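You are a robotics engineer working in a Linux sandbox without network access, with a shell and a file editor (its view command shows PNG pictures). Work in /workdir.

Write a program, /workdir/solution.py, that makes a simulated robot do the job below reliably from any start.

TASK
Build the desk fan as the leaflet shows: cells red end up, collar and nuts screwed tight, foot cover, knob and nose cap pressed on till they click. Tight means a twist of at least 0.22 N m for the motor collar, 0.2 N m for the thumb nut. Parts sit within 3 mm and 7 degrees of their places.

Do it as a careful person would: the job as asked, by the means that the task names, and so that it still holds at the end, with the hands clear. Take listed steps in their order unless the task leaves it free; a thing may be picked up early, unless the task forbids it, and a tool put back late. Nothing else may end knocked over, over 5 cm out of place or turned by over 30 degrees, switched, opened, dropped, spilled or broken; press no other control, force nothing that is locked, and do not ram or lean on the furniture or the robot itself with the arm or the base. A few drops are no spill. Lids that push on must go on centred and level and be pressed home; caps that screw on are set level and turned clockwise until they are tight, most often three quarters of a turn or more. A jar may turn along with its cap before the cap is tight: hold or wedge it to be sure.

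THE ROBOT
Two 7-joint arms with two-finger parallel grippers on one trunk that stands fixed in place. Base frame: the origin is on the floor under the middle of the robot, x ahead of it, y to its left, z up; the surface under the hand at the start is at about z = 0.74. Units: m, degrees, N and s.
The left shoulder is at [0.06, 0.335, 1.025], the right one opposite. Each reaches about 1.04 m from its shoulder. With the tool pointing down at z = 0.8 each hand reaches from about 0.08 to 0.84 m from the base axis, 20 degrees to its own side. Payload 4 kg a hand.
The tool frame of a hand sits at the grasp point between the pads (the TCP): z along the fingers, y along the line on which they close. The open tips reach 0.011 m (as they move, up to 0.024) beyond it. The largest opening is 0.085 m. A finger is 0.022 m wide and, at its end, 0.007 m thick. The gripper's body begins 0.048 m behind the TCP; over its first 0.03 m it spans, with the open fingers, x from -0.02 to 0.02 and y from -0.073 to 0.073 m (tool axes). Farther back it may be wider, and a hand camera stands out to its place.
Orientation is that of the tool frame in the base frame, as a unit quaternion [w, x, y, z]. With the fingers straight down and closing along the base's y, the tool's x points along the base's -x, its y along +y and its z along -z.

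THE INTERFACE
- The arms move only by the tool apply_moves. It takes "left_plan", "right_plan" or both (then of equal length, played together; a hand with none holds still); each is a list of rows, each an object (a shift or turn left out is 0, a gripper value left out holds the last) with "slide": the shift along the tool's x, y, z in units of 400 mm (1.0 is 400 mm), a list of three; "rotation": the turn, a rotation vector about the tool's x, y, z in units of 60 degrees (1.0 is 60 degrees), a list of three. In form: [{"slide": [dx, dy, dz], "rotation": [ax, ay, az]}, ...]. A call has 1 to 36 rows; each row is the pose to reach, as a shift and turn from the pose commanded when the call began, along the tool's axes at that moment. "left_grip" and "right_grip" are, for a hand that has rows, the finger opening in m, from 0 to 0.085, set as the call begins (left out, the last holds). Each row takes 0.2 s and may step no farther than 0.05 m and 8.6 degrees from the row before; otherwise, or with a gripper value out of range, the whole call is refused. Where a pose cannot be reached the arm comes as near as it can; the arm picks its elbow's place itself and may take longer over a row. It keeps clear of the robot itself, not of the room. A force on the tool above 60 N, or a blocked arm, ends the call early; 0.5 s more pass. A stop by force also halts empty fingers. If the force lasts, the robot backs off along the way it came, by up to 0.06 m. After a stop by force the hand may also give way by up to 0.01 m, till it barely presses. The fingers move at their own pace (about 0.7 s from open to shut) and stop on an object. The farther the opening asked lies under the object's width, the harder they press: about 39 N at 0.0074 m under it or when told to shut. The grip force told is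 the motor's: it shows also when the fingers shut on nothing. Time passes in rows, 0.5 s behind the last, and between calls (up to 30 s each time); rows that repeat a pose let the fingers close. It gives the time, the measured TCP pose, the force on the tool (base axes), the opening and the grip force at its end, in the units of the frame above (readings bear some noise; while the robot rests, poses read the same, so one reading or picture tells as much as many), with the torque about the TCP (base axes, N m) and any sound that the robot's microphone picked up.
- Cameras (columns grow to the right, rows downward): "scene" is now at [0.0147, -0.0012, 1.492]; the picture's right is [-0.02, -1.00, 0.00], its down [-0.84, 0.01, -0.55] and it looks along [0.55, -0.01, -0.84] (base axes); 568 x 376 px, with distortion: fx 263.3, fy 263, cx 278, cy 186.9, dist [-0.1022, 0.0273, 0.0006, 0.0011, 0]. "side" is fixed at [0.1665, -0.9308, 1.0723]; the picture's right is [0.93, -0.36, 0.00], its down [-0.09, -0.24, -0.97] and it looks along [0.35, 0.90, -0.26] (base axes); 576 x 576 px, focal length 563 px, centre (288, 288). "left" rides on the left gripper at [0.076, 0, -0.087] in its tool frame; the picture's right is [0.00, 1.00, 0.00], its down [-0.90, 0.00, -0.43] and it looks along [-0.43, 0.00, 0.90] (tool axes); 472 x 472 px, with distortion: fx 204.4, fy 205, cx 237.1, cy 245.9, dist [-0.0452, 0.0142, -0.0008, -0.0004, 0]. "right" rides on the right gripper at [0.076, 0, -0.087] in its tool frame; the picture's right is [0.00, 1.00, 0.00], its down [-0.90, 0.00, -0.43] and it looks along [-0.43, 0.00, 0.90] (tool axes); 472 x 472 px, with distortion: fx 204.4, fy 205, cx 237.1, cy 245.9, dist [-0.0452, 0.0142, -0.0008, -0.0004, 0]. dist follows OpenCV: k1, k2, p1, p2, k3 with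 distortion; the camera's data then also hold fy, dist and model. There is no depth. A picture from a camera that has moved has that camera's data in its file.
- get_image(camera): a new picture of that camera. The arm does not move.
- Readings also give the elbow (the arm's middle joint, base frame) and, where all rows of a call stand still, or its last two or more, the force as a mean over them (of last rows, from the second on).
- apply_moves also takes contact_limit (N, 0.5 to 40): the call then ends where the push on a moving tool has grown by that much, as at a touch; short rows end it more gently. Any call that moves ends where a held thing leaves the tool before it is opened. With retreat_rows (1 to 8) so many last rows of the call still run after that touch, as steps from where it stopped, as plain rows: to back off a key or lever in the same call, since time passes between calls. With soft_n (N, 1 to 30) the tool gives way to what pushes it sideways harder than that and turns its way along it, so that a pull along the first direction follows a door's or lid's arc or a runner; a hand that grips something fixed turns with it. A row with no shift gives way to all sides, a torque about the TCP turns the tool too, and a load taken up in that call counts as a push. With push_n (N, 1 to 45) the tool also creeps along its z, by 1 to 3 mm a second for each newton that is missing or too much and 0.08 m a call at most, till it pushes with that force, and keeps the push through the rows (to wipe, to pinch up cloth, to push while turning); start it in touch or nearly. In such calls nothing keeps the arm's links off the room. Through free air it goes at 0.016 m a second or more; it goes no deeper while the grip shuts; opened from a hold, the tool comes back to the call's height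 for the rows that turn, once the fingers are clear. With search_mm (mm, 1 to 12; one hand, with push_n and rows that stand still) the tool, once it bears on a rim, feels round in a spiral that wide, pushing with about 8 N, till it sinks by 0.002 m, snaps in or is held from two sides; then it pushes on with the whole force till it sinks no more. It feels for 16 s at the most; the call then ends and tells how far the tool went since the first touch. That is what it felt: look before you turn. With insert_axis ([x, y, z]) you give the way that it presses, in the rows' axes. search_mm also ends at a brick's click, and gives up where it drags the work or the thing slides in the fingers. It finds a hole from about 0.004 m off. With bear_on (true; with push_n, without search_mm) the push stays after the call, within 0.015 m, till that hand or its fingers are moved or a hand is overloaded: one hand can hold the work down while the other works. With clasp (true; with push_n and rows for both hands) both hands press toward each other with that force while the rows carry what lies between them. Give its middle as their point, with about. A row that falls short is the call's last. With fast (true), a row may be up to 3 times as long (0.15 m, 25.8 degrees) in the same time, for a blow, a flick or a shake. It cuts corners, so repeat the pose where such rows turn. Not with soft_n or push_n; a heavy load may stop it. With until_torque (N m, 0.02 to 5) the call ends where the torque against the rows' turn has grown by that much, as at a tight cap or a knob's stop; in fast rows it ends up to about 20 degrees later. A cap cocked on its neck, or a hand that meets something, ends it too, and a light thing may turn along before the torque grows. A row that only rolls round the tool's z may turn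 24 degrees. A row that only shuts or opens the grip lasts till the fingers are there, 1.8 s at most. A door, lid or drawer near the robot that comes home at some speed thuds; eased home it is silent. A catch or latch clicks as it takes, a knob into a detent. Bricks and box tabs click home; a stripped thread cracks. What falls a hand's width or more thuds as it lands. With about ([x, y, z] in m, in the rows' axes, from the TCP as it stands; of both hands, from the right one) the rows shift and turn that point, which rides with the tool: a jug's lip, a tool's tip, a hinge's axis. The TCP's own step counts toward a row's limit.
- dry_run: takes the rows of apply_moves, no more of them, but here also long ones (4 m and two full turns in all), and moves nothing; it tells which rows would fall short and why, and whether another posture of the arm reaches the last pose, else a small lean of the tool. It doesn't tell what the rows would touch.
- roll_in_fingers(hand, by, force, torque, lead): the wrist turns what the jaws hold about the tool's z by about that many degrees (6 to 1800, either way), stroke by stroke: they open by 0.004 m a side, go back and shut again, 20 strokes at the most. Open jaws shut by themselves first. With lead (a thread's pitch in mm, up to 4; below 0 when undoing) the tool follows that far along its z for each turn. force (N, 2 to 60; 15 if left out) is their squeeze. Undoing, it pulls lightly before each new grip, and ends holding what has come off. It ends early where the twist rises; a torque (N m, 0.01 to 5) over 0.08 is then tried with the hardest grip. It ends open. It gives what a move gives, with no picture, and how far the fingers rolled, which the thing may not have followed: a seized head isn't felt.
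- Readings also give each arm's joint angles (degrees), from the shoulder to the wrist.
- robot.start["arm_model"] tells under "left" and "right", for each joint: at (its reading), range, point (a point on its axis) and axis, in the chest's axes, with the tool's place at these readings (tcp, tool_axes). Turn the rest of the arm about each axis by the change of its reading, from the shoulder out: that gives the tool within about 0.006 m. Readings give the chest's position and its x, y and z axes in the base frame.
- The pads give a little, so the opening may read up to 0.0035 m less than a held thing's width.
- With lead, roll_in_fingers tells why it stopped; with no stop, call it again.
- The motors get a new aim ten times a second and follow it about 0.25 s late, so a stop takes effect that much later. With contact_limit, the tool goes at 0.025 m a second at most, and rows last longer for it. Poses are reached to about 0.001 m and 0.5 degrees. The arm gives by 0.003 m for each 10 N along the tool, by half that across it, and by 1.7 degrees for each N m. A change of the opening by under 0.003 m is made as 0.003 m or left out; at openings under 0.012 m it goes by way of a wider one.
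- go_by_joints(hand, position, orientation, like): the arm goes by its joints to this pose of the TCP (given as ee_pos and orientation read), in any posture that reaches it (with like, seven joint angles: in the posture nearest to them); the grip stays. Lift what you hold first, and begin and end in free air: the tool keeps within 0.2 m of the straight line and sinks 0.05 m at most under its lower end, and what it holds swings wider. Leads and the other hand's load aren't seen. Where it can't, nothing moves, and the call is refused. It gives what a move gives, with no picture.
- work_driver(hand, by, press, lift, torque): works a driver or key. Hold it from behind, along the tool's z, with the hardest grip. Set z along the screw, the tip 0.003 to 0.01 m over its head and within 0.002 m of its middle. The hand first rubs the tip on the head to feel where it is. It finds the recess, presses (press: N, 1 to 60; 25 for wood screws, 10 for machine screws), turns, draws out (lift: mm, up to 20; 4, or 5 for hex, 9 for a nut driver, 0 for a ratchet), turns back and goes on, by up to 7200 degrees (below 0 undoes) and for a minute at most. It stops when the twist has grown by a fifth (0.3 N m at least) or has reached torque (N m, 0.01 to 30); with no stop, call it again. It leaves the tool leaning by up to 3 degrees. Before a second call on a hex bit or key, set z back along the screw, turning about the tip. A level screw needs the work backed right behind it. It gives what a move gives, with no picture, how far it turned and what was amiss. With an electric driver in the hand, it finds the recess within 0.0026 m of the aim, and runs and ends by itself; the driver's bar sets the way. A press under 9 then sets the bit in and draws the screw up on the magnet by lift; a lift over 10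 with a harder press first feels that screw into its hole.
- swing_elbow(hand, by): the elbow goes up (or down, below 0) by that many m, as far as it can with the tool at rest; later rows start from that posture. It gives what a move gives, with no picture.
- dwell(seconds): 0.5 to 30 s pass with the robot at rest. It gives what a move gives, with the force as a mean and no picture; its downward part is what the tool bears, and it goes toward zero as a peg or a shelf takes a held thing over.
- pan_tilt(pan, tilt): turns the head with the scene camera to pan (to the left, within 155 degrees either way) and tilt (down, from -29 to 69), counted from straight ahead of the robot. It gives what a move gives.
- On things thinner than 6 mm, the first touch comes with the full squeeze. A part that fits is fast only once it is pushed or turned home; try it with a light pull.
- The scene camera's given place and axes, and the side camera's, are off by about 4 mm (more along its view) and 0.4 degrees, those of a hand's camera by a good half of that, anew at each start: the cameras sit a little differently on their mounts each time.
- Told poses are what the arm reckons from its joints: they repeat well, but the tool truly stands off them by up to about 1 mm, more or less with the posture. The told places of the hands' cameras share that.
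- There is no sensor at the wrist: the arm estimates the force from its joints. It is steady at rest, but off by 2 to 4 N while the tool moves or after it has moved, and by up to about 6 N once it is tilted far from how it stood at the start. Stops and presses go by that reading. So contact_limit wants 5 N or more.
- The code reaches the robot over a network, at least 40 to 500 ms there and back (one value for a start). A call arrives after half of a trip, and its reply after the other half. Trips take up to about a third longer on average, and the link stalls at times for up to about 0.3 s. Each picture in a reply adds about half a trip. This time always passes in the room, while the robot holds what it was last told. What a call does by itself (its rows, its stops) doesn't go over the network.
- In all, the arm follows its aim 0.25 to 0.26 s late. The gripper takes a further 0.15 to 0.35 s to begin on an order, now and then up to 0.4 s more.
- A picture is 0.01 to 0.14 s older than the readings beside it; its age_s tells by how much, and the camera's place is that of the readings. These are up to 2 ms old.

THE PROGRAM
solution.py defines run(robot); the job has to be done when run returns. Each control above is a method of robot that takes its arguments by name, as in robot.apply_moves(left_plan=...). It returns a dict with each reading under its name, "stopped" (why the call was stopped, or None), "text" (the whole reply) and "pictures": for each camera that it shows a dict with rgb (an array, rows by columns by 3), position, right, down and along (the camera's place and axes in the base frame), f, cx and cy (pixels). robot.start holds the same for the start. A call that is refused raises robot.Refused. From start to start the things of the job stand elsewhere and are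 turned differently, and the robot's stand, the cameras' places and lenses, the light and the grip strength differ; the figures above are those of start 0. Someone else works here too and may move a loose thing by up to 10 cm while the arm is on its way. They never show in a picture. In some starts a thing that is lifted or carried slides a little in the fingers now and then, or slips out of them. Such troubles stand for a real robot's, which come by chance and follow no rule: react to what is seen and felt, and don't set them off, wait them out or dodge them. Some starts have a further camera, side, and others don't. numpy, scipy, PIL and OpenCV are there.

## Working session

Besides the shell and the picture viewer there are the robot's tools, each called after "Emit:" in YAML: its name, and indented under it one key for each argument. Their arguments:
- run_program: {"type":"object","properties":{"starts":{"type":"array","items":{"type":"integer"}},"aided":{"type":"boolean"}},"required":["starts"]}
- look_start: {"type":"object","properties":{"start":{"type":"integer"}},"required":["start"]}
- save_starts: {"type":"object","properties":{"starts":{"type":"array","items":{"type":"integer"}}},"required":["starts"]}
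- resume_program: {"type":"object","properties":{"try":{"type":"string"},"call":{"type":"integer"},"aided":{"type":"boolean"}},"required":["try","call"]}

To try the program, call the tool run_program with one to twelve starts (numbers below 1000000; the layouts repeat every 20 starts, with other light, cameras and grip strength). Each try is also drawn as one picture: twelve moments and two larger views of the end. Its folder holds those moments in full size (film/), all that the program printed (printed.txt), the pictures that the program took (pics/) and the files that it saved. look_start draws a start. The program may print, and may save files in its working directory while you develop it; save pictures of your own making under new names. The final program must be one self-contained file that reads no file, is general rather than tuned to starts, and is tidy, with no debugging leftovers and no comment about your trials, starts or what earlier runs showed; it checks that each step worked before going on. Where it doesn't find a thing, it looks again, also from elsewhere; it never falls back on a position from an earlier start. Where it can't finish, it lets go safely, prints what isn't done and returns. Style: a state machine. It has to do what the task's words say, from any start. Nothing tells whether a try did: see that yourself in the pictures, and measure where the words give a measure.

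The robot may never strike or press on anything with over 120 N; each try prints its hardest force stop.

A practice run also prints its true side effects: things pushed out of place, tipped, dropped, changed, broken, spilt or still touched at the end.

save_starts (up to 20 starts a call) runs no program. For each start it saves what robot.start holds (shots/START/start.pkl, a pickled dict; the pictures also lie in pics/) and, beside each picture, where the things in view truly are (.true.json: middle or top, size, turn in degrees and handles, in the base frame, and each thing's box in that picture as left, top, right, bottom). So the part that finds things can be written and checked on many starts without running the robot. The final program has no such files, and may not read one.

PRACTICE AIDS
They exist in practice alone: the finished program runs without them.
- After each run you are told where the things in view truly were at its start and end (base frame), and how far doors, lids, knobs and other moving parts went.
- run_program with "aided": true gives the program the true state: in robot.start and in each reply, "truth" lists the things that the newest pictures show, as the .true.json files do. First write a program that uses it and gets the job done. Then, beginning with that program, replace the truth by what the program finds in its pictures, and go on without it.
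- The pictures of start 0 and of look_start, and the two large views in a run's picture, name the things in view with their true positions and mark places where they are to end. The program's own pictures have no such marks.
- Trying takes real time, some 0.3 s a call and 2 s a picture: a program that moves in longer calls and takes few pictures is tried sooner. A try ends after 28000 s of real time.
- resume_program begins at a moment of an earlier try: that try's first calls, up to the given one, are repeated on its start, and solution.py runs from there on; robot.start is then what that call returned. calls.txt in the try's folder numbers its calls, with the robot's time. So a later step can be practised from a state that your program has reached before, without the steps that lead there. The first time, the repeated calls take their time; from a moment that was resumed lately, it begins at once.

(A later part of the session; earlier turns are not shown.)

```bash
cd /workdir && cat src/e_arm.py src/f_plan.py
```

```text
# ---------------------------------------------------------------- an arm

SHOULDERS = {'left': np.array([0.06, 0.335, 1.025]), 'right': np.array([0.06, -0.335, 1.025])}
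UPPER_ARM, FOREARM, HAND = 0.4207, 0.3144, 0.3095
STRETCH = (0.29, 0.726)     # from the shoulder to the wrist
MOST_BEND, MOST_TWIST = 110, 140
ELBOW_UP = [0, 20, 0, 80, 0, 80, 0]
WIDE_OPEN = 0.085
TRAVEL_GAP = 14 * MM
ROW_TURN = 8
GIVE = 0.3 * MM     # for each newton along the tool


class Slipped(Exception):
    """The part has left the fingers."""


class Blocked(Exception):
    """A move through free air met something or fell short."""


def pointing(direction, yaw):
    """The tool's axes with the fingers along direction and the camera on the side of yaw."""
    return swing(-Z, direction) @ turn(Z, yaw) @ np.diag([1.0, -1, -1])


def raised(pose, height):
    return shifted(pose, height * Z)


class Arm:
    def __init__(self, robot, side, bench):
        self.robot, self.side, self.bench = robot, side, bench
        self.shoulder = SHOULDERS[side]
        self.home = frame(self.shoulder * (0, 1.55, 1) + 0.36 * X, pointing(-Z, 0))
        self.camera = Camera(robot.start['pictures'][side])
        self.reading = robot.start
        self.aim = self.pose    # the commanded pose, from which rows are counted
        self.load = None        # the held part's body, posed in the tool's frame
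        self.sounds = ''

    @property
    def pose(self):
        w, x, y, z = self.reading[self.side + '_orientation']
        return frame(self.reading[self.side + '_ee_pos'], Rotation.from_quat([x, y, z, w]).as_matrix())

    @property
    def width(self):
        return self.reading[self.side + '_grip_width']

    @property
    def torque(self):
        return np.array(self.reading[self.side + '_torque'])

    @property
    def held(self):
        return Body(self.load.shape, self.pose @ self.load.pose)

    # ---- reach

    def to_wrist(self, pose):
        return pose[:3, 3] - HAND * pose[:3, 2] - self.shoulder

    def twist(self, pose):
        """About what the last joint reads in this pose."""
        return wrap(bearing(swing(pose[:3, 2], -Z) @ pose[:3, 0]) - bearing(self.to_wrist(pose)))

    def overreach(self, pose):
        """1 if the wrist would be too far out or bent too far, -1 if it would be too near, else 0."""
        offset = self.to_wrist(pose)
        length = norm(offset)
        if length < STRETCH[0] or offset[0] < 0.1:
            return -1
        if length > STRETCH[1]:
            return 1
        dip = np.degrees(np.arccos((FOREARM ** 2 + length ** 2 - UPPER_ARM ** 2) / (2 * FOREARM * length)))
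        return int(angle(turn(unit(np.cross(Z, offset)), dip) @ offset, pose[:3, 2]) > MOST_BEND)

    def strain(self, pose):
        """How awkward the pose is; infinite if it is out of reach."""
        twist = self.twist(pose)
        if abs(twist) > MOST_TWIST or self.overreach(pose):
            return np.inf
        stretch = max(0, norm(self.to_wrist(pose)) - 0.7)
        return (twist / 130) ** 2 + (angle(pose[:3, 2], -Z) / 35) ** 2 + (stretch / 0.04) ** 2

    def within_reach(self, pose, about):
        """The pose, leant about a point as far as it takes to reach it."""
        side = unit(np.cross(about - self.shoulder, Z))
        for _ in range(30):
            way = self.overreach(pose)
            if not way:
                break
            pose = turned(pose, turn(side, 2 * way), about)
        return pose

    def confirms(self, *poses):
        """Whether the robot agrees that it reaches these poses one after the other."""
        path = [pose for a, b in zip((self.aim, *poses), poses) for pose in self.between(a, b, 1.0, 60)]
        try:
            return 'fall short' not in self.robot.dry_run(**{self.side + '_plan': self.rows(path)})['text']
        except self.robot.Refused:
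            return True

    # ---- moves

    def between(self, a, b, step, step_turn=ROW_TURN):
        """Poses from a to b; the hand turns the way round that its last joint allows."""
        yaws = [bearing(self.to_wrist(pose)) + self.twist(pose) for pose in (a, b)]
        lean = turn_of(swing(a[:3, 2], b[:3, 2]))
        shift = b[:3, 3] - a[:3, 3]
        count = max(1, int(np.ceil(max(norm(shift) / step, (norm(lean) + abs(yaws[1] - yaws[0])) / step_turn) - 1e-6)))
        return [frame(a[:3, 3] + t * shift, pointing(turn(lean, t) @ a[:3, 2], yaws[0] + t * (yaws[1] - yaws[0])))
                for t in np.arange(1, count + 1) / count]

    def rows(self, poses):
        steps = [inverse(self.aim) @ pose for pose in poses]
        return [{'slide': (step[:3, 3] / 0.4).tolist(), 'rotation': (turn_of(step[:3, :3]) / 60).tolist()} for step in steps]

    def move(self, *goals, step=0.04, opening=None, rest=0, **stops):
        """Goes straight from goal to goal. Tells whether one of the stops asked for ended the move."""
        path = [pose for a, b in zip((self.aim, *goals), goals) for pose in self.between(a, b, step)]
        path += path[-1:] * rest
        options = stops if opening is None else {**stops, self.side + '_grip': float(np.clip(opening, 0, WIDE_OPEN))}
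        while path:
            rows = list(itertools.takewhile(lambda row: norm(row['rotation']) * 60 < 165, self.rows(path[:36])))
            self.reading = self.robot.apply_moves(**{self.side + '_plan': rows}, **options)
            self.sounds += str(self.reading.get('heard') or '')
            self.aim, path = path[len(rows) - 1], path[len(rows):]
            stopped = self.reading['stopped']
            astray = norm(self.aim[:3, 3] - self.pose[:3, 3]) > 0.02
            if stopped or astray:
                self.aim = self.pose
            if self.load and opening is None and ('left the tool' in (stopped or '') or self.width < 2 * MM):
                raise Slipped
            if (stopped or astray) and not stops:
                raise Blocked(stopped or 'the arm fell short')
            if stopped:
                return True
        return False

    def grip(self, opening):
        self.move(self.aim, opening=opening)

    def approach(self, pose):
        """Goes to the pose in free air, and takes what the joints' friction left over into the next move."""
        self.move(pose, step=0.012, rest=2)
        self.aim = self.pose

    def feel(self, pose, force, step=4 * MM):
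        """Goes toward the pose till it meets that force; tells whether it did."""
        return self.move(pose, step=step, rest=1, contact_limit=force)

    def feel_round(self):
        """Feels in a spiral for the hole under the held part; gives the pose that it ends in."""
        self.move(self.aim, rest=1, push_n=8, search_mm=4, insert_axis=(-self.aim[2, :3]).tolist())
        pose = self.pose
        self.aim = raised(pose, -max(0, self.reading[self.side + '_contact_force'][2]) * GIVE)
        self.move(pose, step=2 * MM)
        return pose

    def push(self, force):
        """Presses straight down, slowly, till it meets that force."""
        return self.feel(raised(self.aim, -force * GIVE - 6 * MM), force, step=0.6 * MM)

    def wind(self, axis, degrees, step, pitch, **stops):
        """Turns about an upright axis, following a thread of that pitch."""
        angles = np.linspace(0, degrees, int(abs(degrees) / step) + 2)[1:]
        return self.move(*[raised(turned(self.aim, turn(Z, a), axis), pitch * a / 360) for a in angles], **stops)

    def turned_since(self, pose, most):
        """By how much the hand has turned about the upright since it was in that pose; most is what was asked."""
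        return most / 2 + wrap(bearing(self.aim[:3, 1]) - bearing(pose[:3, 1]) - most / 2)

    def headroom(self, pose, skyline, opening):
        """How far the hand has to rise from this pose to pass over everything, with its load."""
        rise = skyline.rise(pose, hand_boxes(0, opening, TRAVEL_GAP))
        if self.load:
            rise = max(rise, skyline.rise(pose @ self.load.pose, solid_boxes(self.load.shape, TRAVEL_GAP)))
        return rise + TRAVEL_GAP

    def travel(self, goal, opening=None):
        """Goes to the goal up, over and down, as high as it takes to pass what stands between."""
        skyline, widest = self.bench.skyline(), max(self.width, opening or 0)
        step = 0.02 if self.load else 0.035
        self.aim = self.pose
        path = [self.aim, *self.between(self.aim, goal, step)]
        for _ in range(2):
            heights = maximum_filter1d([pose[2, 3] + self.headroom(pose, skyline, widest) for pose in path], 3)
            heights = np.maximum(heights, [pose[2, 3] for pose in path])
            heights = np.minimum(np.maximum.accumulate(heights), np.maximum.accumulate(heights[::-1])[::-1])
            path = [raised(pose, height - pose[2, 3]) for pose, height in zip(path, heights)]
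            path = [self.within_reach(pose, pose[:3, 3]) for pose in path]
        if opening is not None and path[0][2, 3] > self.aim[2, 3] + MM:
            self.move(path[0], step=step)
        self.move(*path, goal, step=1.3 * step, opening=opening, rest=2)
        self.aim = self.pose

    def unfold(self):
        """Goes home in the posture that the reach is reckoned for."""
        x, y, z, w = Rotation.from_matrix(self.home[:3, :3]).as_quat()
        self.reading = self.robot.go_by_joints(hand=self.side, position=self.home[:3, 3].tolist(),
                                               orientation=[w, x, y, z], like=ELBOW_UP)
        self.aim = self.pose

    def park(self):
        if norm(self.pose[:3, 3] - self.home[:3, 3]) > 0.02:
            self.travel(self.home)

    # ---- pictures

    def view(self):
        picture = self.robot.get_image(camera=self.side)['pictures'][self.side]
        return View(self.camera, picture, Body(hand_shape(self.width), self.pose))

    def look(self, target, distance, slope=0, side=0, twist=0):
        """A view of the target from slope degrees off the vertical, toward side, counted from the shoulder's side."""
        outward, skyline = bearing(target - self.shoulder), self.bench.skyline()
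        sight = turn(np.cross(heading(outward + side), Z), slope) @ -Z
        axes = pointing(unit(sight - Z + 0.25 * heading(outward + twist)), outward + twist)
        for distance in distance + np.arange(0, 0.2, 0.01):
            pose = self.within_reach(frame(target - distance * sight - axes @ CAMERA, axes), target)
            if self.headroom(pose, skyline, WIDE_OPEN) <= 0:
                break
        self.travel(pose, WIDE_OPEN)
        return self.view()


# ---------------------------------------------------------------- planning a grasp

SLANTS = (0, 8, 15, 22, 30, 37, 45, 53, 60, 75, 90, 105, 120, 127, 135, 143, 150, 165, 180)
MOST_LEAN = 62
PLAYS = (14 * MM, 7 * MM)       # by how much the fingers are wider than the part on their way in
TIGHT, ROOMY, UNDER = 1.5 * MM, 6 * MM, 1.2 * MM    # gaps beside and under the fingers
LIFT = 0.05


@dataclass
class Stance:
    pose: np.ndarray    # the part's
    opening: float
    fall: float         # the part is let go this far over the pose
    cost: float


@dataclass
class Plan:
    arm: Arm
    grip: Grip
    hold: np.ndarray    # the tool's pose in the part's frame
    start: Stance
    goal: Stance
    seat: int           # None if the part is only put down
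    cost: float


def likenesses(kind, pose):
    """The poses in which the part looks the same as in this one."""
    level = np.cross(Z, pose[:3, 2])
    if not kind.symmetry and norm(level) > 0.05:
        pose = frame(pose[:3, 3], swing(pose[:3, 1], unit(level) * np.sign(level @ pose[:3, 1] + 1e-9)) @ pose[:3, :3])
    flips = [np.eye(4)] + [turned(np.eye(4), turn(X, 180), kind.shape.middle)] * kind.reversible
    return [pose @ flip @ frame(axes=turn(Z, a)) for flip in flips for a in range(0, 360, kind.symmetry or 15)]


def holds(kind, seating):
    """Each grip with the tool's pose in the part's frame, and what that costs; a slanted pad takes it near its corner."""
    for grip, slant in itertools.product(kind.grips, sorted({*SLANTS, *np.negative(SLANTS[:-1])}, key=abs)):
        if seating and (not grip.fits or abs(slant) > MOST_LEAN):
            continue
        depths = spaced(*grip.depth, max(1.5 * MM, np.ptp(grip.depth) / 4))[::-1]
        for closing, depth in itertools.product([Y] if grip.across is None else [grip.across, -grip.across], depths):
            along = turn(closing, slant) @ (X if abs(closing[2]) == 1 else -Z)
            axes = np.column_stack([np.cross(closing, along), closing, along])
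            aside = 5 * MM * np.clip(axes[2, 0] / 0.3, -1, 1) * (abs(slant) < 45 and abs(closing[2]) < 1)
            hold = frame(grip.centre + axes @ (aside, 0, depth - fingertip(grip.width)), axes)
            yield grip, hold, 0.8 * ((grip.depth[1] - depth) / np.ptp(grip.depth)) ** 2


def crowding(tool, grip, opening, skyline, beside):
    """How far the hand would have to rise for its fingers to close, with that gap beside them."""
    return skyline.rise(tool, hand_boxes(grip.width, opening, beside)) + UNDER


def best_stance(arm, kind, grip, hold, choices, skyline, rise, most_fall, most_cost):
    """Of the part's poses with their costs, the one in which the arm best has it in this hold."""
    ranked = []
    for pose, cost in choices:
        tool = pose @ hold
        if angle(tool[:3, 2], -Z) <= MOST_LEAN and abs(tool[2, 1]) < 0.3 and arm.strain(tool) < np.inf:
            ranked.append((cost + arm.strain(raised(tool, rise)) + 4 * abs(tool[2, 1]), pose))
    best = None
    for (cost, pose), play in itertools.product(sorted(ranked, key=lambda choice: choice[0]), PLAYS):
        if cost >= most_cost:
            break
        tool, opening = pose @ hold, min(grip.width + play, WIDE_OPEN)
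        if crowding(tool, grip, opening, Skyline(apply(pose, kind.shape.cloud)), TIGHT) > 0:
            continue
        fall = max(0, crowding(tool, grip, opening, skyline, TIGHT))
        if fall <= most_fall:
            cost += fall / 0.01 + 0.3 * PLAYS.index(play) + (crowding(tool, grip, opening, skyline, ROOMY) > fall + MM)
            if cost < most_cost:
                best, most_cost = Stance(pose, opening, fall, cost), cost
    return best


def stroke_range(arm, tool, axis, grip, opening, skyline, step):
    """How far the hand can turn about an upright axis: clockwise and counterclockwise, in degrees."""
    limits = []
    for way in (-step, step):
        free = 0
        while abs(free) < 2 * MOST_TWIST:
            pose = turned(tool, turn(Z, free + way), axis)
            if arm.strain(pose) == np.inf or crowding(pose, grip, opening, skyline, TIGHT) > 0:
                break
            free += way
        limits.append(free)
    return limits


def best_plan(arm, bench, part, goals, seat=None):
    """The cheapest way for the arm to take the part to one of the goals, which come with their costs."""
    kind, skyline, best = part.kind, bench.skyline(part), None
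    starts = [(pose, 0) for pose in likenesses(kind, part.pose)]
    rise = LIFT if seat is None else kind.entry + 0.025
    most_fall = np.clip(kind.entry - 6 * MM, 0, 12 * MM) * (seat is not None and kind.joint == 'slide')
    for grip, hold, cost in holds(kind, seat is not None):
        left = (best.cost if best else np.inf) - cost
        start = best_stance(arm, kind, grip, hold, starts, skyline, LIFT, 0, left)
        goal = start and best_stance(arm, kind, grip, hold, goals, skyline, rise, most_fall, left - start.cost)
        if not goal:
            continue
        cost += start.cost + goal.cost
        if kind.joint == 'screw' and seat is not None:
            span = np.ptp(stroke_range(arm, goal.pose @ hold, goal.pose[:3, 3], grip, goal.opening, skyline, 4))
            cost += 200 / span - 0.7 if span else np.inf
        if cost < (best.cost if best else np.inf):
            best = Plan(arm, grip, hold, start, goal, seat, cost)
    return best


def seat_goals(bench, kind, seat):
    return [(pose, 0) for pose in likenesses(kind, bench.seat(kind, seat))]


def rest_goals(arm, bench, part, up, near):
    """Poses on free spots with this direction of the part up, best those with its top toward the arm."""
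    kind, tip = part.kind, swing(up, Z)
    corners = (kind.shape.corners - kind.shape.middle) @ tip.T
    goals = []
    for spot, cost in bench.free_spots(part, norm(corners[:, :2]).max(), near):
        for yaw in range(0, 360, 15):
            axes = turn(Z, yaw) @ tip
            pose = frame(spot - corners[:, 2].min() * Z - axes @ kind.shape.middle, axes)
            goals.append((pose, cost + 1 + axes[:2, 2] @ unit((spot - arm.shoulder)[:2])))
    return goals


def ways_up(part):
    """The directions that the part may be put down with up, in the order that brings it upright soonest."""
    kind, up = part.kind, part.pose[2, :3]
    if kind.reversible or kind.symmetry == 90:
        return [Z]
    if kind.symmetry == 180:
        return [Z, Y, -Y] if abs(up[1]) < 0.7 and up[2] < 0.7 else [Z]
    return [Z, X, -X, Y, -Y] if up[2] < -0.3 else [Z]
```

```bash
cd /workdir && cat src/g_machine.py src/z_dev.py
```

```text
# ---------------------------------------------------------------- the state machine

MOST_TRIES = 12
HOVER = 8 * MM
TOUCH = 6                       # N
PRESSES = (14, 24)              # N, with the part in the fingers
FINGERTIP_PRESSES = (28, 40)
PITCH = 1 * MM
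TIGHT_TWIST = 0.3               # N m
MOST_TURNS = 16
TEST_TURN = 15


class GiveUp(Exception):
    """The job cannot be taken any farther."""


class Job:
    """Each state is a method that returns the next state."""

    def __init__(self, robot):
        self.robot, self.bench = robot, Bench()
        self.arms = [Arm(robot, side, self.bench) for side in SHOULDERS]
        self.arm, self.part, self.plan = self.arms[0], None, None
        self.views = []     # since the part was last moved

    def work(self):
        state = self.survey
        while state:
            try:
                state = state()
            except Slipped:
                state = self.dropped
            except Blocked as reason:
                print('blocked:', reason)
                state = self.back_off

    def use(self, arm):
        if arm is not self.arm:
            self.arm.park()
        self.arm = arm
        return arm

    def arms_for(self, point):
        """The arms, the one on the point's side of the jig first."""
        return self.arms if point[1] > self.bench.jig.pose[1, 3] + 0.08 else self.arms[::-1]

    # ---- finding things

    def survey(self):
        bench = self.bench
        for arm in self.arms:
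            arm.unfold()
        for pan, tilt in ((-8, 48), (-20, 55), (5, 42)):
            self.robot.pan_tilt(pan=pan, tilt=tilt)
            picture = self.robot.get_image(camera='scene')['pictures']['scene']
            if bench.find_fixtures(View(Camera(picture), picture)):
                break
        else:
            raise GiveUp('the jig and the tray are not to be seen')
        views = []
        for arm, side in zip(self.arms, (1, -1)):
            self.calibrate(self.use(arm))
            views.append(self.sweep(arm, itertools.product((0.07, -0.13), (side * 0.22, side * 0.38))))
        left, right = views
        outline = Body(TRAY_OUTLINE, bench.tray.pose)
        bench.tray.pose = fit([outline], right, [bench.base], (8, 8, FIXED, FIXED, FIXED, 3), (8, 6, 4, 3)) @ outline.pose
        middle, tray = bench.base.pose[:2, 3], bench.tray.pose[:2, 3]
        for kind in (DRUM, GUARD, ROTOR, COVER):
            bench.take_stock(kind, left, middle + (-0.3, 0.08), middle + (0.36, 0.56))
        for kind in (CELL, SWITCH, MOTOR, COLLAR, KNOB, BUSH, NUT, CAP):
            bench.take_stock(kind, right, tray - 0.18, tray + 0.18)
        bench.outline = cv2.convexHull(bench.cloud(*bench.fixtures)[:, :2].astype(np.float32))[:, 0]
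        return self.choose

    def calibrate(self, arm):
        """Fits the base and the mount of the arm's camera together, to views of the base from all round."""
        bench = self.bench
        middle = bench.base.pose[:3, 3] + (-0.025, 0, 0.02)
        views = [arm.look(middle, 0.19, *stand) for stand in ((0, 0, 0), (35, 0, 0), (25, 70, 80), (25, -70, -80))]
        views[0].learn_table(bench.base.pose[:3, 3])
        if arm is self.arms[0]:
            points = level_grid(middle[:2] - 0.2, middle[:2] + 0.2, bench.table + 5 * MM, 2 * MM)
            for centre, _, yaw in blobs(top_view(views, 'red', points) > 0.5, points, 6 * MM, 0.03)[:1]:
                bench.jig.pose = frame([*centre, bench.table], turn(Z, wrap(4 * yaw) / 4)) @ frame(-JIG.middle * (1 - Z))
                bench.base.pose = bench.jig.pose.copy()
        bench.fit_base(views, camera=arm.camera, freedom=(3, 3, 0.7, FIXED, FIXED, 1), reaches=(6, 5, 4, 3, 3, 2, 2, 1.5, 1.5))
        bench.jig.pose = bench.base.pose.copy()
        if edge_support([bench.base], views, [bench.jig])[0] < 0.45:
            raise GiveUp('the base is not to be made out in the jig')

    def sweep(self, arm, offsets):
        return [self.use(arm).look(self.bench.base.pose[:3, 3] + (x, y, 0), 0.25) for x, y in offsets]

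    def choose(self):
        """Takes up the next part of the leaflet."""
        waiting = [part for part in self.bench.parts if part.seat is None]
        if not waiting:
            return None
        self.part = min((part for part in waiting if part.kind is waiting[0].kind), key=lambda part: part.pose is None)
        return self.look

    def look(self):
        """Looks at the part from close by."""
        bench, part = self.bench, self.part
        part.tries += 1
        if part.tries > MOST_TRIES:
            raise GiveUp(f'the {part.kind.name} does not go into its place')
        if part.last_seen is None:
            return self.search
        target = part.last_seen
        arm = self.use(self.arms_for(target)[0])
        stands = [(35, 0), (0, 0)]
        if part.disturbed:
            stands = [(35, 110), (35, -110)] + stands
        elif part.pose is not None and abs(part.pose[2, 2]) < 0.5:
            stands[0] = 45, wrap(2 * (bearing(part.pose[:3, 2]) - bearing(target - arm.shoulder))) / 2
        self.views = [arm.look(target, 0.13 + 0.6 * part.shape.radius, *stand) for stand in stands]
        if not bench.locate(part, self.views):
            return self.search
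        if norm(part.middle - target) > 0.03:
            return self.look
        part.disturbed = False
        bench.check_neighbours(part, self.views)
        return self.make_plan

    def search(self):
        """Looks for a lost part round where it was, and then all over the bench."""
        bench, part = self.bench, self.part
        part.disturbed, middle = True, bench.base.pose[:3, 3]
        spots = [middle + (x, y, 0) for x in (-0.17, -0.02, 0.12) for y in np.arange(-0.48, 0.5, 0.16)]
        if part.last_seen is not None:
            spots = sorted(spots, key=lambda spot: norm(spot - part.last_seen))
        for spot in spots:
            arm = self.use(self.arms_for(spot)[0])
            views = [arm.look(spot, 0.22, slope) for slope in (0, 25)]
            found = bench.search(part, views, spot[:2] - NEARBY, spot[:2] + NEARBY)
            if found:
                part.place(found[0].pose)
                return self.look
        raise GiveUp(f'the {part.kind.name} is not to be found')

    # ---- moving a part

    def make_plan(self):
        """Plans to take the part to its seat, or else to put it down in a better way."""
        bench, part = self.bench, self.part
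        taken = [other.seat for other in bench.parts if other.kind is part.kind]
        seat = min(set(range(len(part.kind.seats))) - set(taken))
        for up, arm in itertools.product([None, *ways_up(part)], self.arms_for(part.middle)):
            if up is None:
                self.plan = best_plan(arm, bench, part, seat_goals(bench, part.kind, seat), seat)
            else:
                near = part.middle if up @ part.pose[2, :3] < 0.99 else bench.base.pose[:3, 3] - 0.1 * X
                self.plan = best_plan(arm, bench, part, rest_goals(arm, bench, part, up, near))
            if self.plan:
                return self.pick
        raise GiveUp(f'the {part.kind.name} lies where the fingers cannot take it')

    def pick(self):
        """Makes sure from just over the part that it is still there, and takes it."""
        bench, part, plan = self.bench, self.part, self.plan
        arm, part.pose = self.use(plan.arm), plan.start.pose
        tool = part.pose @ plan.hold
        over = Skyline(apply(part.pose, part.shape.cloud)).rise(tool, hand_boxes(0, plan.start.opening, 0))
        arm.travel(arm.within_reach(raised(tool, over + 6 * MM), tool[:3, 3]), plan.start.opening)
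        view = arm.view()
        if not bench.still_there(part, view, self.views):
            return self.look
        tool = part.pose @ plan.hold
        if arm.feel(tool, 8, step=5 * MM):
            part.disturbed = True
            return self.back_off
        arm.grip(0)
        if not -4 * MM < arm.width - plan.grip.width < 2.5 * MM:
            arm.grip(plan.start.opening)
            part.disturbed = True
            return self.back_off
        pose = inverse(arm.pose) @ part.pose
        arm.load, part.pose = Body(part.shape, shifted(pose, -apply(pose, plan.grip.centre) * Y)), None
        self.fit_load([arm.view()], (1, 0.5, 0.1, 0.2, 0.2, 1))
        return self.carry

    def fit_load(self, views, freedom):
        arm = self.arm
        motion = fit([arm.held], views, self.bench.bodies(), freedom, (4, 3, 2, 2, 1.5), self.part_axes())
        arm.load.pose = inverse(arm.pose) @ motion @ arm.held.pose

    def part_axes(self):
        """Upright axes with y along the closing direction."""
        return turn(Z, bearing(self.arm.pose[:3, 1]) - 90)

    def goal_tool(self):
        """The tool's pose with the part at its goal."""
        plan, goal = self.plan, self.plan.goal.pose
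        if plan.seat is not None:
            seat = self.bench.seat(self.part.kind, plan.seat)
            goal = min(likenesses(self.part.kind, seat), key=lambda pose: norm((pose - goal).ravel()))
        return goal @ inverse(self.arm.load.pose)

    def carry(self):
        """Takes the part to just over its goal, and looks how it and its seat stand."""
        arm, seating = self.arm, self.plan.seat is not None
        arm.move(raised(arm.aim, 0.02), step=0.01)
        arm.travel(raised(self.goal_tool(), self.part.kind.entry * seating + HOVER + 6 * MM))
        views = [arm.view()]
        self.fit_load(views, (1, 0.7, 0.1, 0.3, 0.3, 1))
        if not seating:
            return self.put_down
        self.bench.fit_base(views, [arm.held])
        return self.insert

    def let_go(self, opening):
        arm, pose = self.arm, self.arm.held.pose
        arm.load = None
        arm.grip(opening)
        self.part.place(pose)

    def put_down(self):
        arm, tool = self.arm, self.goal_tool()
        arm.feel(raised(tool, -2 * MM), TOUCH)
        self.let_go(self.plan.goal.opening)
        self.part.place(self.plan.goal.pose)
        return self.look

    def dropped(self):
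        arm, part = self.arm, self.part
        print(f'the {part.kind.name} slipped out of the fingers')
        part.last_seen = np.append(arm.held.middle[:2], self.bench.table + 0.02)
        part.pose, part.seat, part.disturbed, arm.load = None, None, True, None
        arm.move(arm.within_reach(raised(arm.pose, 0.03), arm.pose[:3, 3]))
        return self.look

    def back_off(self):
        arm = self.arm
        if self.part is None:
            raise GiveUp('the arm met something while it looked round')
        self.part.tries += 1
        if self.part.tries > MOST_TRIES:
            raise GiveUp('the arm keeps meeting something')
        arm.move(arm.within_reach(raised(arm.pose, 0.04), arm.pose[:3, 3]), step=0.01)
        return self.carry if arm.load else self.look

    # ---- fitting a part

    def gap(self):
        """How far the held part is over its seat."""
        return self.arm.pose[2, 3] - self.goal_tool()[2, 3]

    def insert(self):
        """Lowers the part into its seat, feeling round for it if it meets a rim."""
        arm, kind, tool = self.arm, self.part.kind, self.goal_tool()
        arm.approach(raised(tool, kind.entry + 4 * MM))
        end = raised(tool, self.plan.goal.fall or -2 * MM)
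        caught = max(self.plan.goal.fall, kind.catch) + 2.5 * MM
        for _ in range(2):
            if not arm.feel(end, TOUCH) or self.gap() < caught:
                return {'slide': self.release, 'click': self.press, 'screw': self.screw}[kind.joint]
            tool = arm.feel_round()
            end = raised(tool, end[2, 3] - tool[2, 3])
        return self.back_off

    def press(self):
        """Presses the part home till it clicks: in the fingers, and then with their tips."""
        arm, part = self.arm, self.part
        arm.sounds = ''
        for force in PRESSES:
            arm.push(force)
            if 'snap' in arm.sounds or 'click' in arm.sounds:
                return self.release
        top = apply(arm.held.pose, part.shape.corners[:, 2].max() * Z)
        axes, opening = arm.pose[:3, :3], 0.3 * self.plan.grip.width
        self.let_go(self.plan.goal.opening)
        tool = frame(top - axes @ (fingertip(opening) * Z), axes)
        arm.move(raised(arm.pose, tool[2, 3] - arm.pose[2, 3] + 0.012), step=0.01)
        arm.move(raised(tool, 0.012), opening=opening, rest=3)
        arm.feel(raised(tool, -5 * MM), TOUCH)
        for force in FINGERTIP_PRESSES:
            arm.push(force)
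            if 'snap' in arm.sounds or 'click' in arm.sounds:
                break
        return self.check

    def screw(self):
        """Turns the part clockwise, stroke by stroke, till it is tight."""
        arm, part, grip = self.arm, self.part, self.plan.grip
        axis, opening = arm.held.pose[:3, 3], grip.width + 7 * MM
        lowest = raised(arm.aim, -self.gap())
        clockwise, back = stroke_range(arm, lowest, axis, grip, opening, self.bench.skyline(), 4)
        at = total = 0
        while total < 360 * MOST_TURNS:
            before = arm.aim
            stopped = arm.wind(axis, clockwise + TEST_TURN - at, ROW_TURN - 1, PITCH, until_torque=0.5)
            done = arm.turned_since(before, clockwise + TEST_TURN - at)
            at, total = at + done, total - done
            if stopped or arm.torque[2] > TIGHT_TWIST / 2:
                twists = []
                for _ in range(5):
                    arm.wind(axis, -TEST_TURN / 5, 2, PITCH)
                    twists.append(arm.torque[2])
                at -= TEST_TURN
                if np.mean(twists) > TIGHT_TWIST:
                    return self.release
                if at > clockwise + 2 * TEST_TURN:
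                    continue
            load, arm.load = arm.load, None
            arm.grip(opening)
            arm.wind(axis, back - at, ROW_TURN - 0.1, 0)
            arm.grip(0)
            arm.load, at = load, back
        return self.release

    def release(self):
        self.let_go(self.plan.goal.opening)
        return self.check

    def check(self):
        """Looks whether the part is in its seat."""
        arm, bench, part = self.arm, self.bench, self.part
        seat = min(likenesses(part.kind, bench.seat(part.kind, self.plan.seat)), key=lambda pose: norm((pose - part.pose).ravel()))
        part.place(seat)
        self.views = [arm.look(part.middle, 0.12 + 0.6 * part.shape.radius, *stand) for stand in ((10, 0), (40, 30))]
        sighting = bench.sighting(part, seat, self.views, LEANING)
        if sighting.merit > 0.15 and norm(apply(sighting.pose, part.shape.middle) - part.middle) < 3 * MM:
            part.seat = self.plan.seat
            print(f'{part.kind.name}: in its place')
            return self.choose
        part.disturbed = True
        return self.look

    # ---- the end

    def finish(self):
        """Lets go of what is held, takes the hands clear and says what is left to do."""
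        for arm in self.arms:
            if arm.load:
                self.let_go(WIDE_OPEN)
            arm.park()
        left = [part.kind.name for part in self.bench.parts if part.seat is None]
        print('Not done: ' + ', '.join(left) if left else 'The fan is built.')


def run(robot):
    job = Job(robot)
    try:
        job.work()
    except GiveUp as reason:
        print('Giving up:', reason)
    job.finish()


# ================= DEV =================
import time as _time, pickle as _pickle, traceback as _tb, builtins as _b
np.set_printoptions(suppress=True, linewidth=200, precision=2)
_T0 = _time.time(); _RESUME = None; _LOG = None; _J = None
def _log(*a):
    global _LOG
    if _LOG is None: _LOG = open('log.txt', 'w')
    _b.print(*a, file=_LOG, flush=True)
def print(*a): _log('>>', *a); (_b.print(*a) if 'in its place' not in str(a[0]) else None)
def _pp(T): return 'None' if T is None else f'{(T[:3,3]*1e3).round(1)} t{angle(T[:3,2],Z):.1f} y{bearing(T[:3,0]):.0f}'
_NAMES = {'motor':'desk fan motor','cell':'blue cell','rotor':'white fan rotor','drum':'fan drum','bush':'orange bush'}
class _Robot:
    def __init__(s, r): s._r = r; s.start = r.start; s.Refused = r.Refused; s.n = 0; s.truth = r.start.get('truth') or []; s.t = 0
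    def __getattr__(s, name):
        f = getattr(s._r, name)
        def g(**kw):
            s.n += 1; r = f(**kw); s.t = r.get('time_s', s.t)
            if name == 'get_image': s.truth = r.get('truth') or []
            h = 'left' if 'left_plan' in kw else 'right'
            opts = {k: (round(v, 4) if isinstance(v, float) else v) for k, v in kw.items() if not k.endswith('plan') and k != 'insert_axis'}
            if name == 'apply_moves' and (r['stopped'] or r.get('heard') or set(opts) - {h + '_grip'} or _STATES and _STATES[-1][0] == 'screw' and len(kw[h + '_plan']) < 4 and not opts):
                _log(f'      #{s.n}', len(kw[h + '_plan']), opts, (np.array(r[h + '_ee_pos']) * 1e3).round(1), 'w', r[h + '_grip_width'], 'F', r[h + '_contact_force'], 'T', r[h + '_torque'], r.get('heard') or '', (r['stopped'] or '').replace(' (right hand)','').replace(' (left hand)','').split(';')[0][11:130], *[x for x in r['text'].split('\n') if 'search' in x or 'felt' in x])
            return r
        return g
def _truth(kind, point):
    c = [t for t in _J.robot.truth if t['name'] == _NAMES.get(kind.name, kind.name)]
    if not c: return ''
    t = min(c, key=lambda t: norm(np.array(t['centre']) - point))
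    return f"TRUTH d={((point - t['centre'])*1e3).round(1)} tilt {t['tilt']} yaw {t['yaw']} z {t['foot_top_z']}"
def _s(x): return f'{_pp(x.pose)} c{x.colour:.2f} e{x.edges:.2f} n{x.count} h{x.hole} m{x.merit:.2f}'
def _wrap(cls, name, after):
    f = getattr(cls, name)
    def g(self, *a, **k):
        t = _time.time(); r = f(self, *a, **k); after(self, r, _time.time() - t, *a, **k); return r
    g.__name__ = name; setattr(cls, name, g)
def _dump(tag, obj):
    with open(f'{tag}_{_J.robot.n}.pkl', 'wb') as f: _pickle.dump(obj, f)
def _benchstate(b):
    return dict(base=b.base.pose, jig=b.jig.pose, tray=b.tray.pose, fixtures=[x.pose for x in b.fixtures], outline=b.outline, parts=[(p.pose, p.seat, p.last_seen, p.disturbed, p.tries) for p in b.parts],
                cams={a.side: (a.camera.mount_error, a.camera.table_tone) for a in _J.arms}, views=_VIEWS, part=b.parts.index(_J.part) if _J.part else None,
                load=_J.arm.load.pose if _J.arm.load else None, tool=_J.arm.pose, side=_J.arm.side)
_VIEWS = []; _STATES = []
_wrap(Arm, 'view', lambda s, r, t: _VIEWS.append((_J.robot.n, s.side, s.pose, s.width)))
_wrap(Bench, 'search', lambda s, r, t, p, v, *a, **k: _log(f'   search {p.kind.name} {t:.1f}s:', ' | '.join(_s(x) for x in r[:5])))
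_wrap(Bench, 'locate', lambda s, r, t, p, v: _log(f'   locate {p.kind.name}', r and _s(s.sighting(p, p.pose, v)), r and _truth(p.kind, p.middle)))
_wrap(Bench, 'still_there', lambda s, r, t, p, v, e: _log('   still', r, _s(s.sighting(p, p.pose, [v])), _truth(p.kind, p.middle)))
_wrap(Bench, 'fit_base', lambda s, r, t, v, *a, **k: _log('   base', (s.base.pose[:3, 3] * 1e3).round(1), round(bearing(s.base.pose[:3, 0]), 2), np.round(edge_support(s.assembly(), v, [s.jig]), 2), *([(k['camera'].mount_error[:3, 3] * 1e3).round(1), turn_of(k['camera'].mount_error[:3, :3]), k['camera'].table_tone] if k.get('camera') else [])))
_wrap(Job, 'fit_load', lambda s, r, t, v, *a: _log('   load', (apply(s.arm.load.pose, s.plan.grip.centre) * 1e3).round(1), turn_of((s.arm.load.pose @ s.plan.hold)[:3, :3]).round(1), 'w', s.arm.width, np.round(edge_support([s.arm.held], v, s.bench.bodies()), 2), _truth(s.part.kind, s.arm.held.middle)))
def _plan(s, r, t):
    p = s.plan; a = p.arm
    _log(f'   plan {t:.1f}s {a.side} seat {p.seat} cost {p.cost:.1f} w{p.grip.width*1e3:.0f} tip {(apply(p.hold, fingertip(p.grip.width)*Z)*1e3).round(1)}', *[f'| lean {angle((x.pose@p.hold)[:3,2],-Z):.0f} tw {a.twist(x.pose@p.hold):.0f} op {x.opening*1e3:.0f} fall {x.fall*1e3:.1f} c {x.cost:.1f} {_pp(x.pose)}' for x in (p.start, p.goal)])
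_wrap(Job, 'make_plan', _plan)
def _check(s, r, t):
    p = s.part; x = s.bench.sighting(p, p.pose, s.views, LEANING)
    _log('   check', _s(x), 'off', ((apply(x.pose, p.shape.middle) - p.middle) * 1e3).round(1), _truth(p.kind, p.middle))
_wrap(Job, 'check', _check)
def _state(name):
    f = getattr(Job, name)
    def g(self):
        _log(f'{name.upper()} {self.part.kind.name if self.part else ""} #{self.robot.n} t={self.robot.t:.0f} r={_time.time()-_T0:.0f}', f'gap {self.gap()*1e3:.1f}' if self.arm.load and name in ('release', 'press', 'screw', 'back_off') else '')
        if self.bench.outline is not None: _STATES.append((name, self.robot.n, {**_benchstate(self.bench), 'views': len(_VIEWS)}))
        return f(self)
    setattr(Job, name, g)
for _n in 'survey look search make_plan pick carry put_down dropped back_off insert press screw release check'.split(): _state(_n)
def run(robot):
    global _J
    t = _time.time(); rb = _Robot(robot)
    if _RESUME: rb.start = {**robot.start, 'pictures': {s: {**p, 'rgb': np.zeros((472, 472, 3), np.uint8)} for s, p in _RESUME['pics'].items()}}; rb.n = _RESUME['n']
    _J = job = Job(rb)
    if _RESUME:
        st, b = _RESUME['st'], job.bench
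        b.base.pose, b.jig.pose, b.tray.pose, b.outline = st['base'], st['jig'], st['tray'], st['outline']
        b.fixtures = [Body(CELL_HOLDER if i else LEAFLET, p) for i, p in enumerate(st['fixtures'])]
        for p, x in zip(b.parts, st['parts']): p.pose, p.seat, p.last_seen, p.disturbed, p.tries = x; p.tries = 0
        for a in job.arms: a.camera.mount_error, a.camera.table_tone = st['cams'][a.side]
        job.arm = job.arms[st['side'] == 'right']; job.part = b.parts[st['part']]; job.survey = job.look
        for p in b.parts:
            if p.seat is not None: p.pose = p.pose @ frame((0, 0, b.seat(p.kind, p.seat)[2, 3] - p.pose[2, 3]))
    try:
        try: job.work()
        except GiveUp as reason: print('Giving up:', reason)
        job.finish()
    except Exception: print(_tb.format_exc()[-900:])
    _pickle.dump((_VIEWS, _STATES, _benchstate(job.bench)), open('states.pkl', 'wb')); print(f'real {_time.time()-t:.0f}s')
```

```bash
cd /workdir && cat lib.py ov.py res.py ed.py mk.sh t4.py; nproc; ls runs
```

```text
import glob,json,time,sys,pickle
exec(''.join(open(f).read() for f in sorted(glob.glob('/workdir/src/[a-g]_*.py'))))
import dev
np.set_printoptions(suppress=True,linewidth=170,precision=2)
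def mkview(cam,f,w=0.085):
    p=dev.loadcam(f); v=View(cam,p)
    Rm=np.array([[0,1,0],[-0.902,0,-0.4317],[-0.4317,0,0.902]]).T
    v.fingers=Body(hand_shape(w),v.told@inverse(frame(CAMERA,Rm))); return v
def draw(v,bodies,k=1,others=None,col=(255,0,255),im=None):
    im=cv2.resize(v.rgb.astype(np.uint8),None,fx=k,fy=k,interpolation=cv2.INTER_CUBIC) if im is None else im
    for b in bodies:
        if b.pose is None: continue
        eye=apply(inverse(b.pose),v.eye); L=[]
        for s in b.shape.solids:
            e=s.edges
            if not any(x.edges for x in b.shape.solids): s.edges='tb'
            L+=s.outline(eye); s.edges=e
            
        P=apply(b.pose,np.vstack(L)[:,:3]); P=P[v.shows(P,[x for x in (others or bodies) if x.pose is not None])]
        for u in (v.project(P)+.5)*k-.5: im[int(round(u[1])),int(round(u[0]))]=col
    return im
def pp(T): return f'{(T[:3,3]*1e3).round(1)} t{angle(T[:3,2],Z):.0f} y{bearing(T[:3,0]):.0f}'
class Run:
    def __init__(s,name):
        s.d=glob.glob(f'/workdir/runs/{name}*')[0] if not name.count('_') else f'/workdir/runs/{name}'
        s.V,s.S,s.end=pickle.load(open(s.d+'/states.pkl','rb')); s.cams={}
        for side in ('left','right'):
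            c=Camera(dev.loadcam(glob.glob(f'{s.d}/pics/*_{side}.png')[0])); c.mount_error,c.table_tone=s.end['cams'][side]; s.cams[side]=c
    def view(s,n):
        n,side,tool,w=[v for v in s.V if v[0]==n][0]
        k=[v[0] for v in s.V if v[1]==side].index(n); fs=sorted(glob.glob(f'{s.d}/pics/*_{side}.png'),key=lambda f:int(f.split('/')[-1].split('_')[0])); fs=fs[len(fs)-sum(v[1]==side for v in s.V):]
        v=View(s.cams[side],dev.loadcam(fs[k]),Body(hand_shape(w),tool)); v.n=n; return v
    def views(s,lo,hi): return [s.view(v[0]) for v in s.V if lo<=v[0]<=hi]
    def bench(s,n=None):
        st=s.end if n is None else [x[2] for x in s.S if x[1]>=n][0]; b=Bench(); s.st=st
        b.base.pose,b.jig.pose,b.tray.pose,b.outline=st['base'],st['jig'],st['tray'],st['outline']
        b.fixtures=[Body(CELL_HOLDER if i else LEAFLET,p) for i,p in enumerate(st['fixtures'])]
        for p,x in zip(b.parts,st['parts']): p.pose,p.seat,p.last_seen,p.disturbed,p.tries=x
        b.part=b.parts[st['part']] if st['part'] is not None else None
        b.held=Body(b.part.shape,st['tool']@st['load']) if st['load'] is not None else None
        return b
def ss(x): return f'{pp(x.pose)} c{x.colour:.2f} e{x.edges:.2f} n{x.count} h{x.hole} m{x.merit:.2f}'
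def crop(v,bodies,at,r,size=300,others=None,raw=False):
    u=v.project(at)[0]; h=r*204/norm(at-v.eye); k=max(1,round(size/2/h)); im=draw(v,[] if raw else bodies,k,others)
    im=cv2.getRectSubPix(im,(int(2*h*k),)*2,tuple((u+.5)*k-.5)); im=cv2.resize(im,(size,size),interpolation=cv2.INTER_LINEAR); cv2.putText(im,str(getattr(v,'n','')),(3,15),0,0.5,(255,255,0),1); return im
# ov.py RUN lo hi [state_n] [radius]: overlay of the model on the views
exec(open('lib.py').read())
r=Run(sys.argv[1]); lo,hi=int(sys.argv[2]),int(sys.argv[3]); b=r.bench(int(sys.argv[4]) if len(sys.argv)>4 and sys.argv[4]!='-' else hi)
B=b.bodies()+([b.held] if b.held else [])
if len(sys.argv)>5:
    at=b.held.middle if b.held else b.part.last_seen
    ims=[crop(v,B,at,float(sys.argv[5]),380,raw=raw) for raw in (1,0) for v in r.views(lo,hi)]; dev.save('v/a.png',dev.mosaic(ims,max(2,len(ims)//2)))
else:
    ims=[draw(v,B)[:400] for v in r.views(lo,hi)]
    for i,v in zip(ims,r.views(lo,hi)): cv2.putText(i,str(v.n),(3,15),0,0.5,(255,255,0),1)
    dev.save('v/a.png',dev.mosaic(ims,4))
# res.py RUN call [extra.py]: solution.py that resumes at the LOOK state that began at this call
import sys,glob,pickle,base64,json,subprocess
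d='runs/'+sys.argv[1]; V,S,end=pickle.load(open(d+'/states.pkl','rb')); n=int(sys.argv[2])
st=[x for x in S if x[1]==n and x[0]=='look'][0][2]
pics={s:json.load(open(glob.glob(f'{d}/pics/*_{s}.json')[0])) if glob.glob(f'{d}/pics/*_{s}.json') else json.load(open(glob.glob(f"runs/*_{sys.argv[1].split('_')[1]}/pics/000_{s}.json")[0])) for s in ('left','right')}
open('/tmp/res.py','w').write(f"import base64\n_RESUME=_pickle.loads(base64.b64decode({base64.b64encode(pickle.dumps(dict(st=st,n=n,pics=pics)))!r}))\n")
subprocess.run(['sh','mk.sh','/tmp/res.py',*sys.argv[3:]])
def sub(f,a,b,n=1):
    import glob
    f=glob.glob(f'/workdir/src/{f}_*.py')[0] if len(f)==1 else f
    s=open(f).read(); assert a in s,(f,a[:60]); open(f,'w').write(s.replace(a,b,n))
def cut(f,a,b,new):
    import glob
    f=glob.glob(f'/workdir/src/{f}_*.py')[0] if len(f)==1 else f
    s=open(f).read(); i=s.index(a); j=s.index(b,i+1) if b else len(s); open(f,'w').write(s[:i]+new+s[j:])
cd /workdir; cat src/[a-g]_*.py src/z_dev.py $@ > solution.py; python -c "import solution" && wc -l solution.py
exec(open('lib.py').read())
r=Run('011_start0'); b=r.bench(38); V=r.views(32,38); tray=b.tray.pose[:2,3]
for p in b.parts:
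    if p.kind not in (DRUM,GUARD,ROTOR,COVER): p.pose=None
b.fixtures=b.fixtures[:1]
for kind in (CELL, SWITCH, MOTOR, COLLAR, KNOB, BUSH, NUT, CAP):
    p=[p for p in b.parts if p.kind is kind][0]; t=time.time()
    print(kind.name,[ss(b.identify(p,c,V,True)) for c in b.clues(p,V,tray-.18,tray+.18)],round(time.time()-t,1))
    b.take_stock(kind,V,tray-.18,tray+.18)
2
002_start0
003_start0
004_start0
005_start0
006_start0
007_start1
007_start12
007_start2
007_start4
007_start5
007_start7
007_start8
007_start9
008_start1
008_start2
008_start5
008_start7
008_start8
008_start9
009_start0
010_start0
010_start1
010_start5
011_start0
012_start0
013_start0
```

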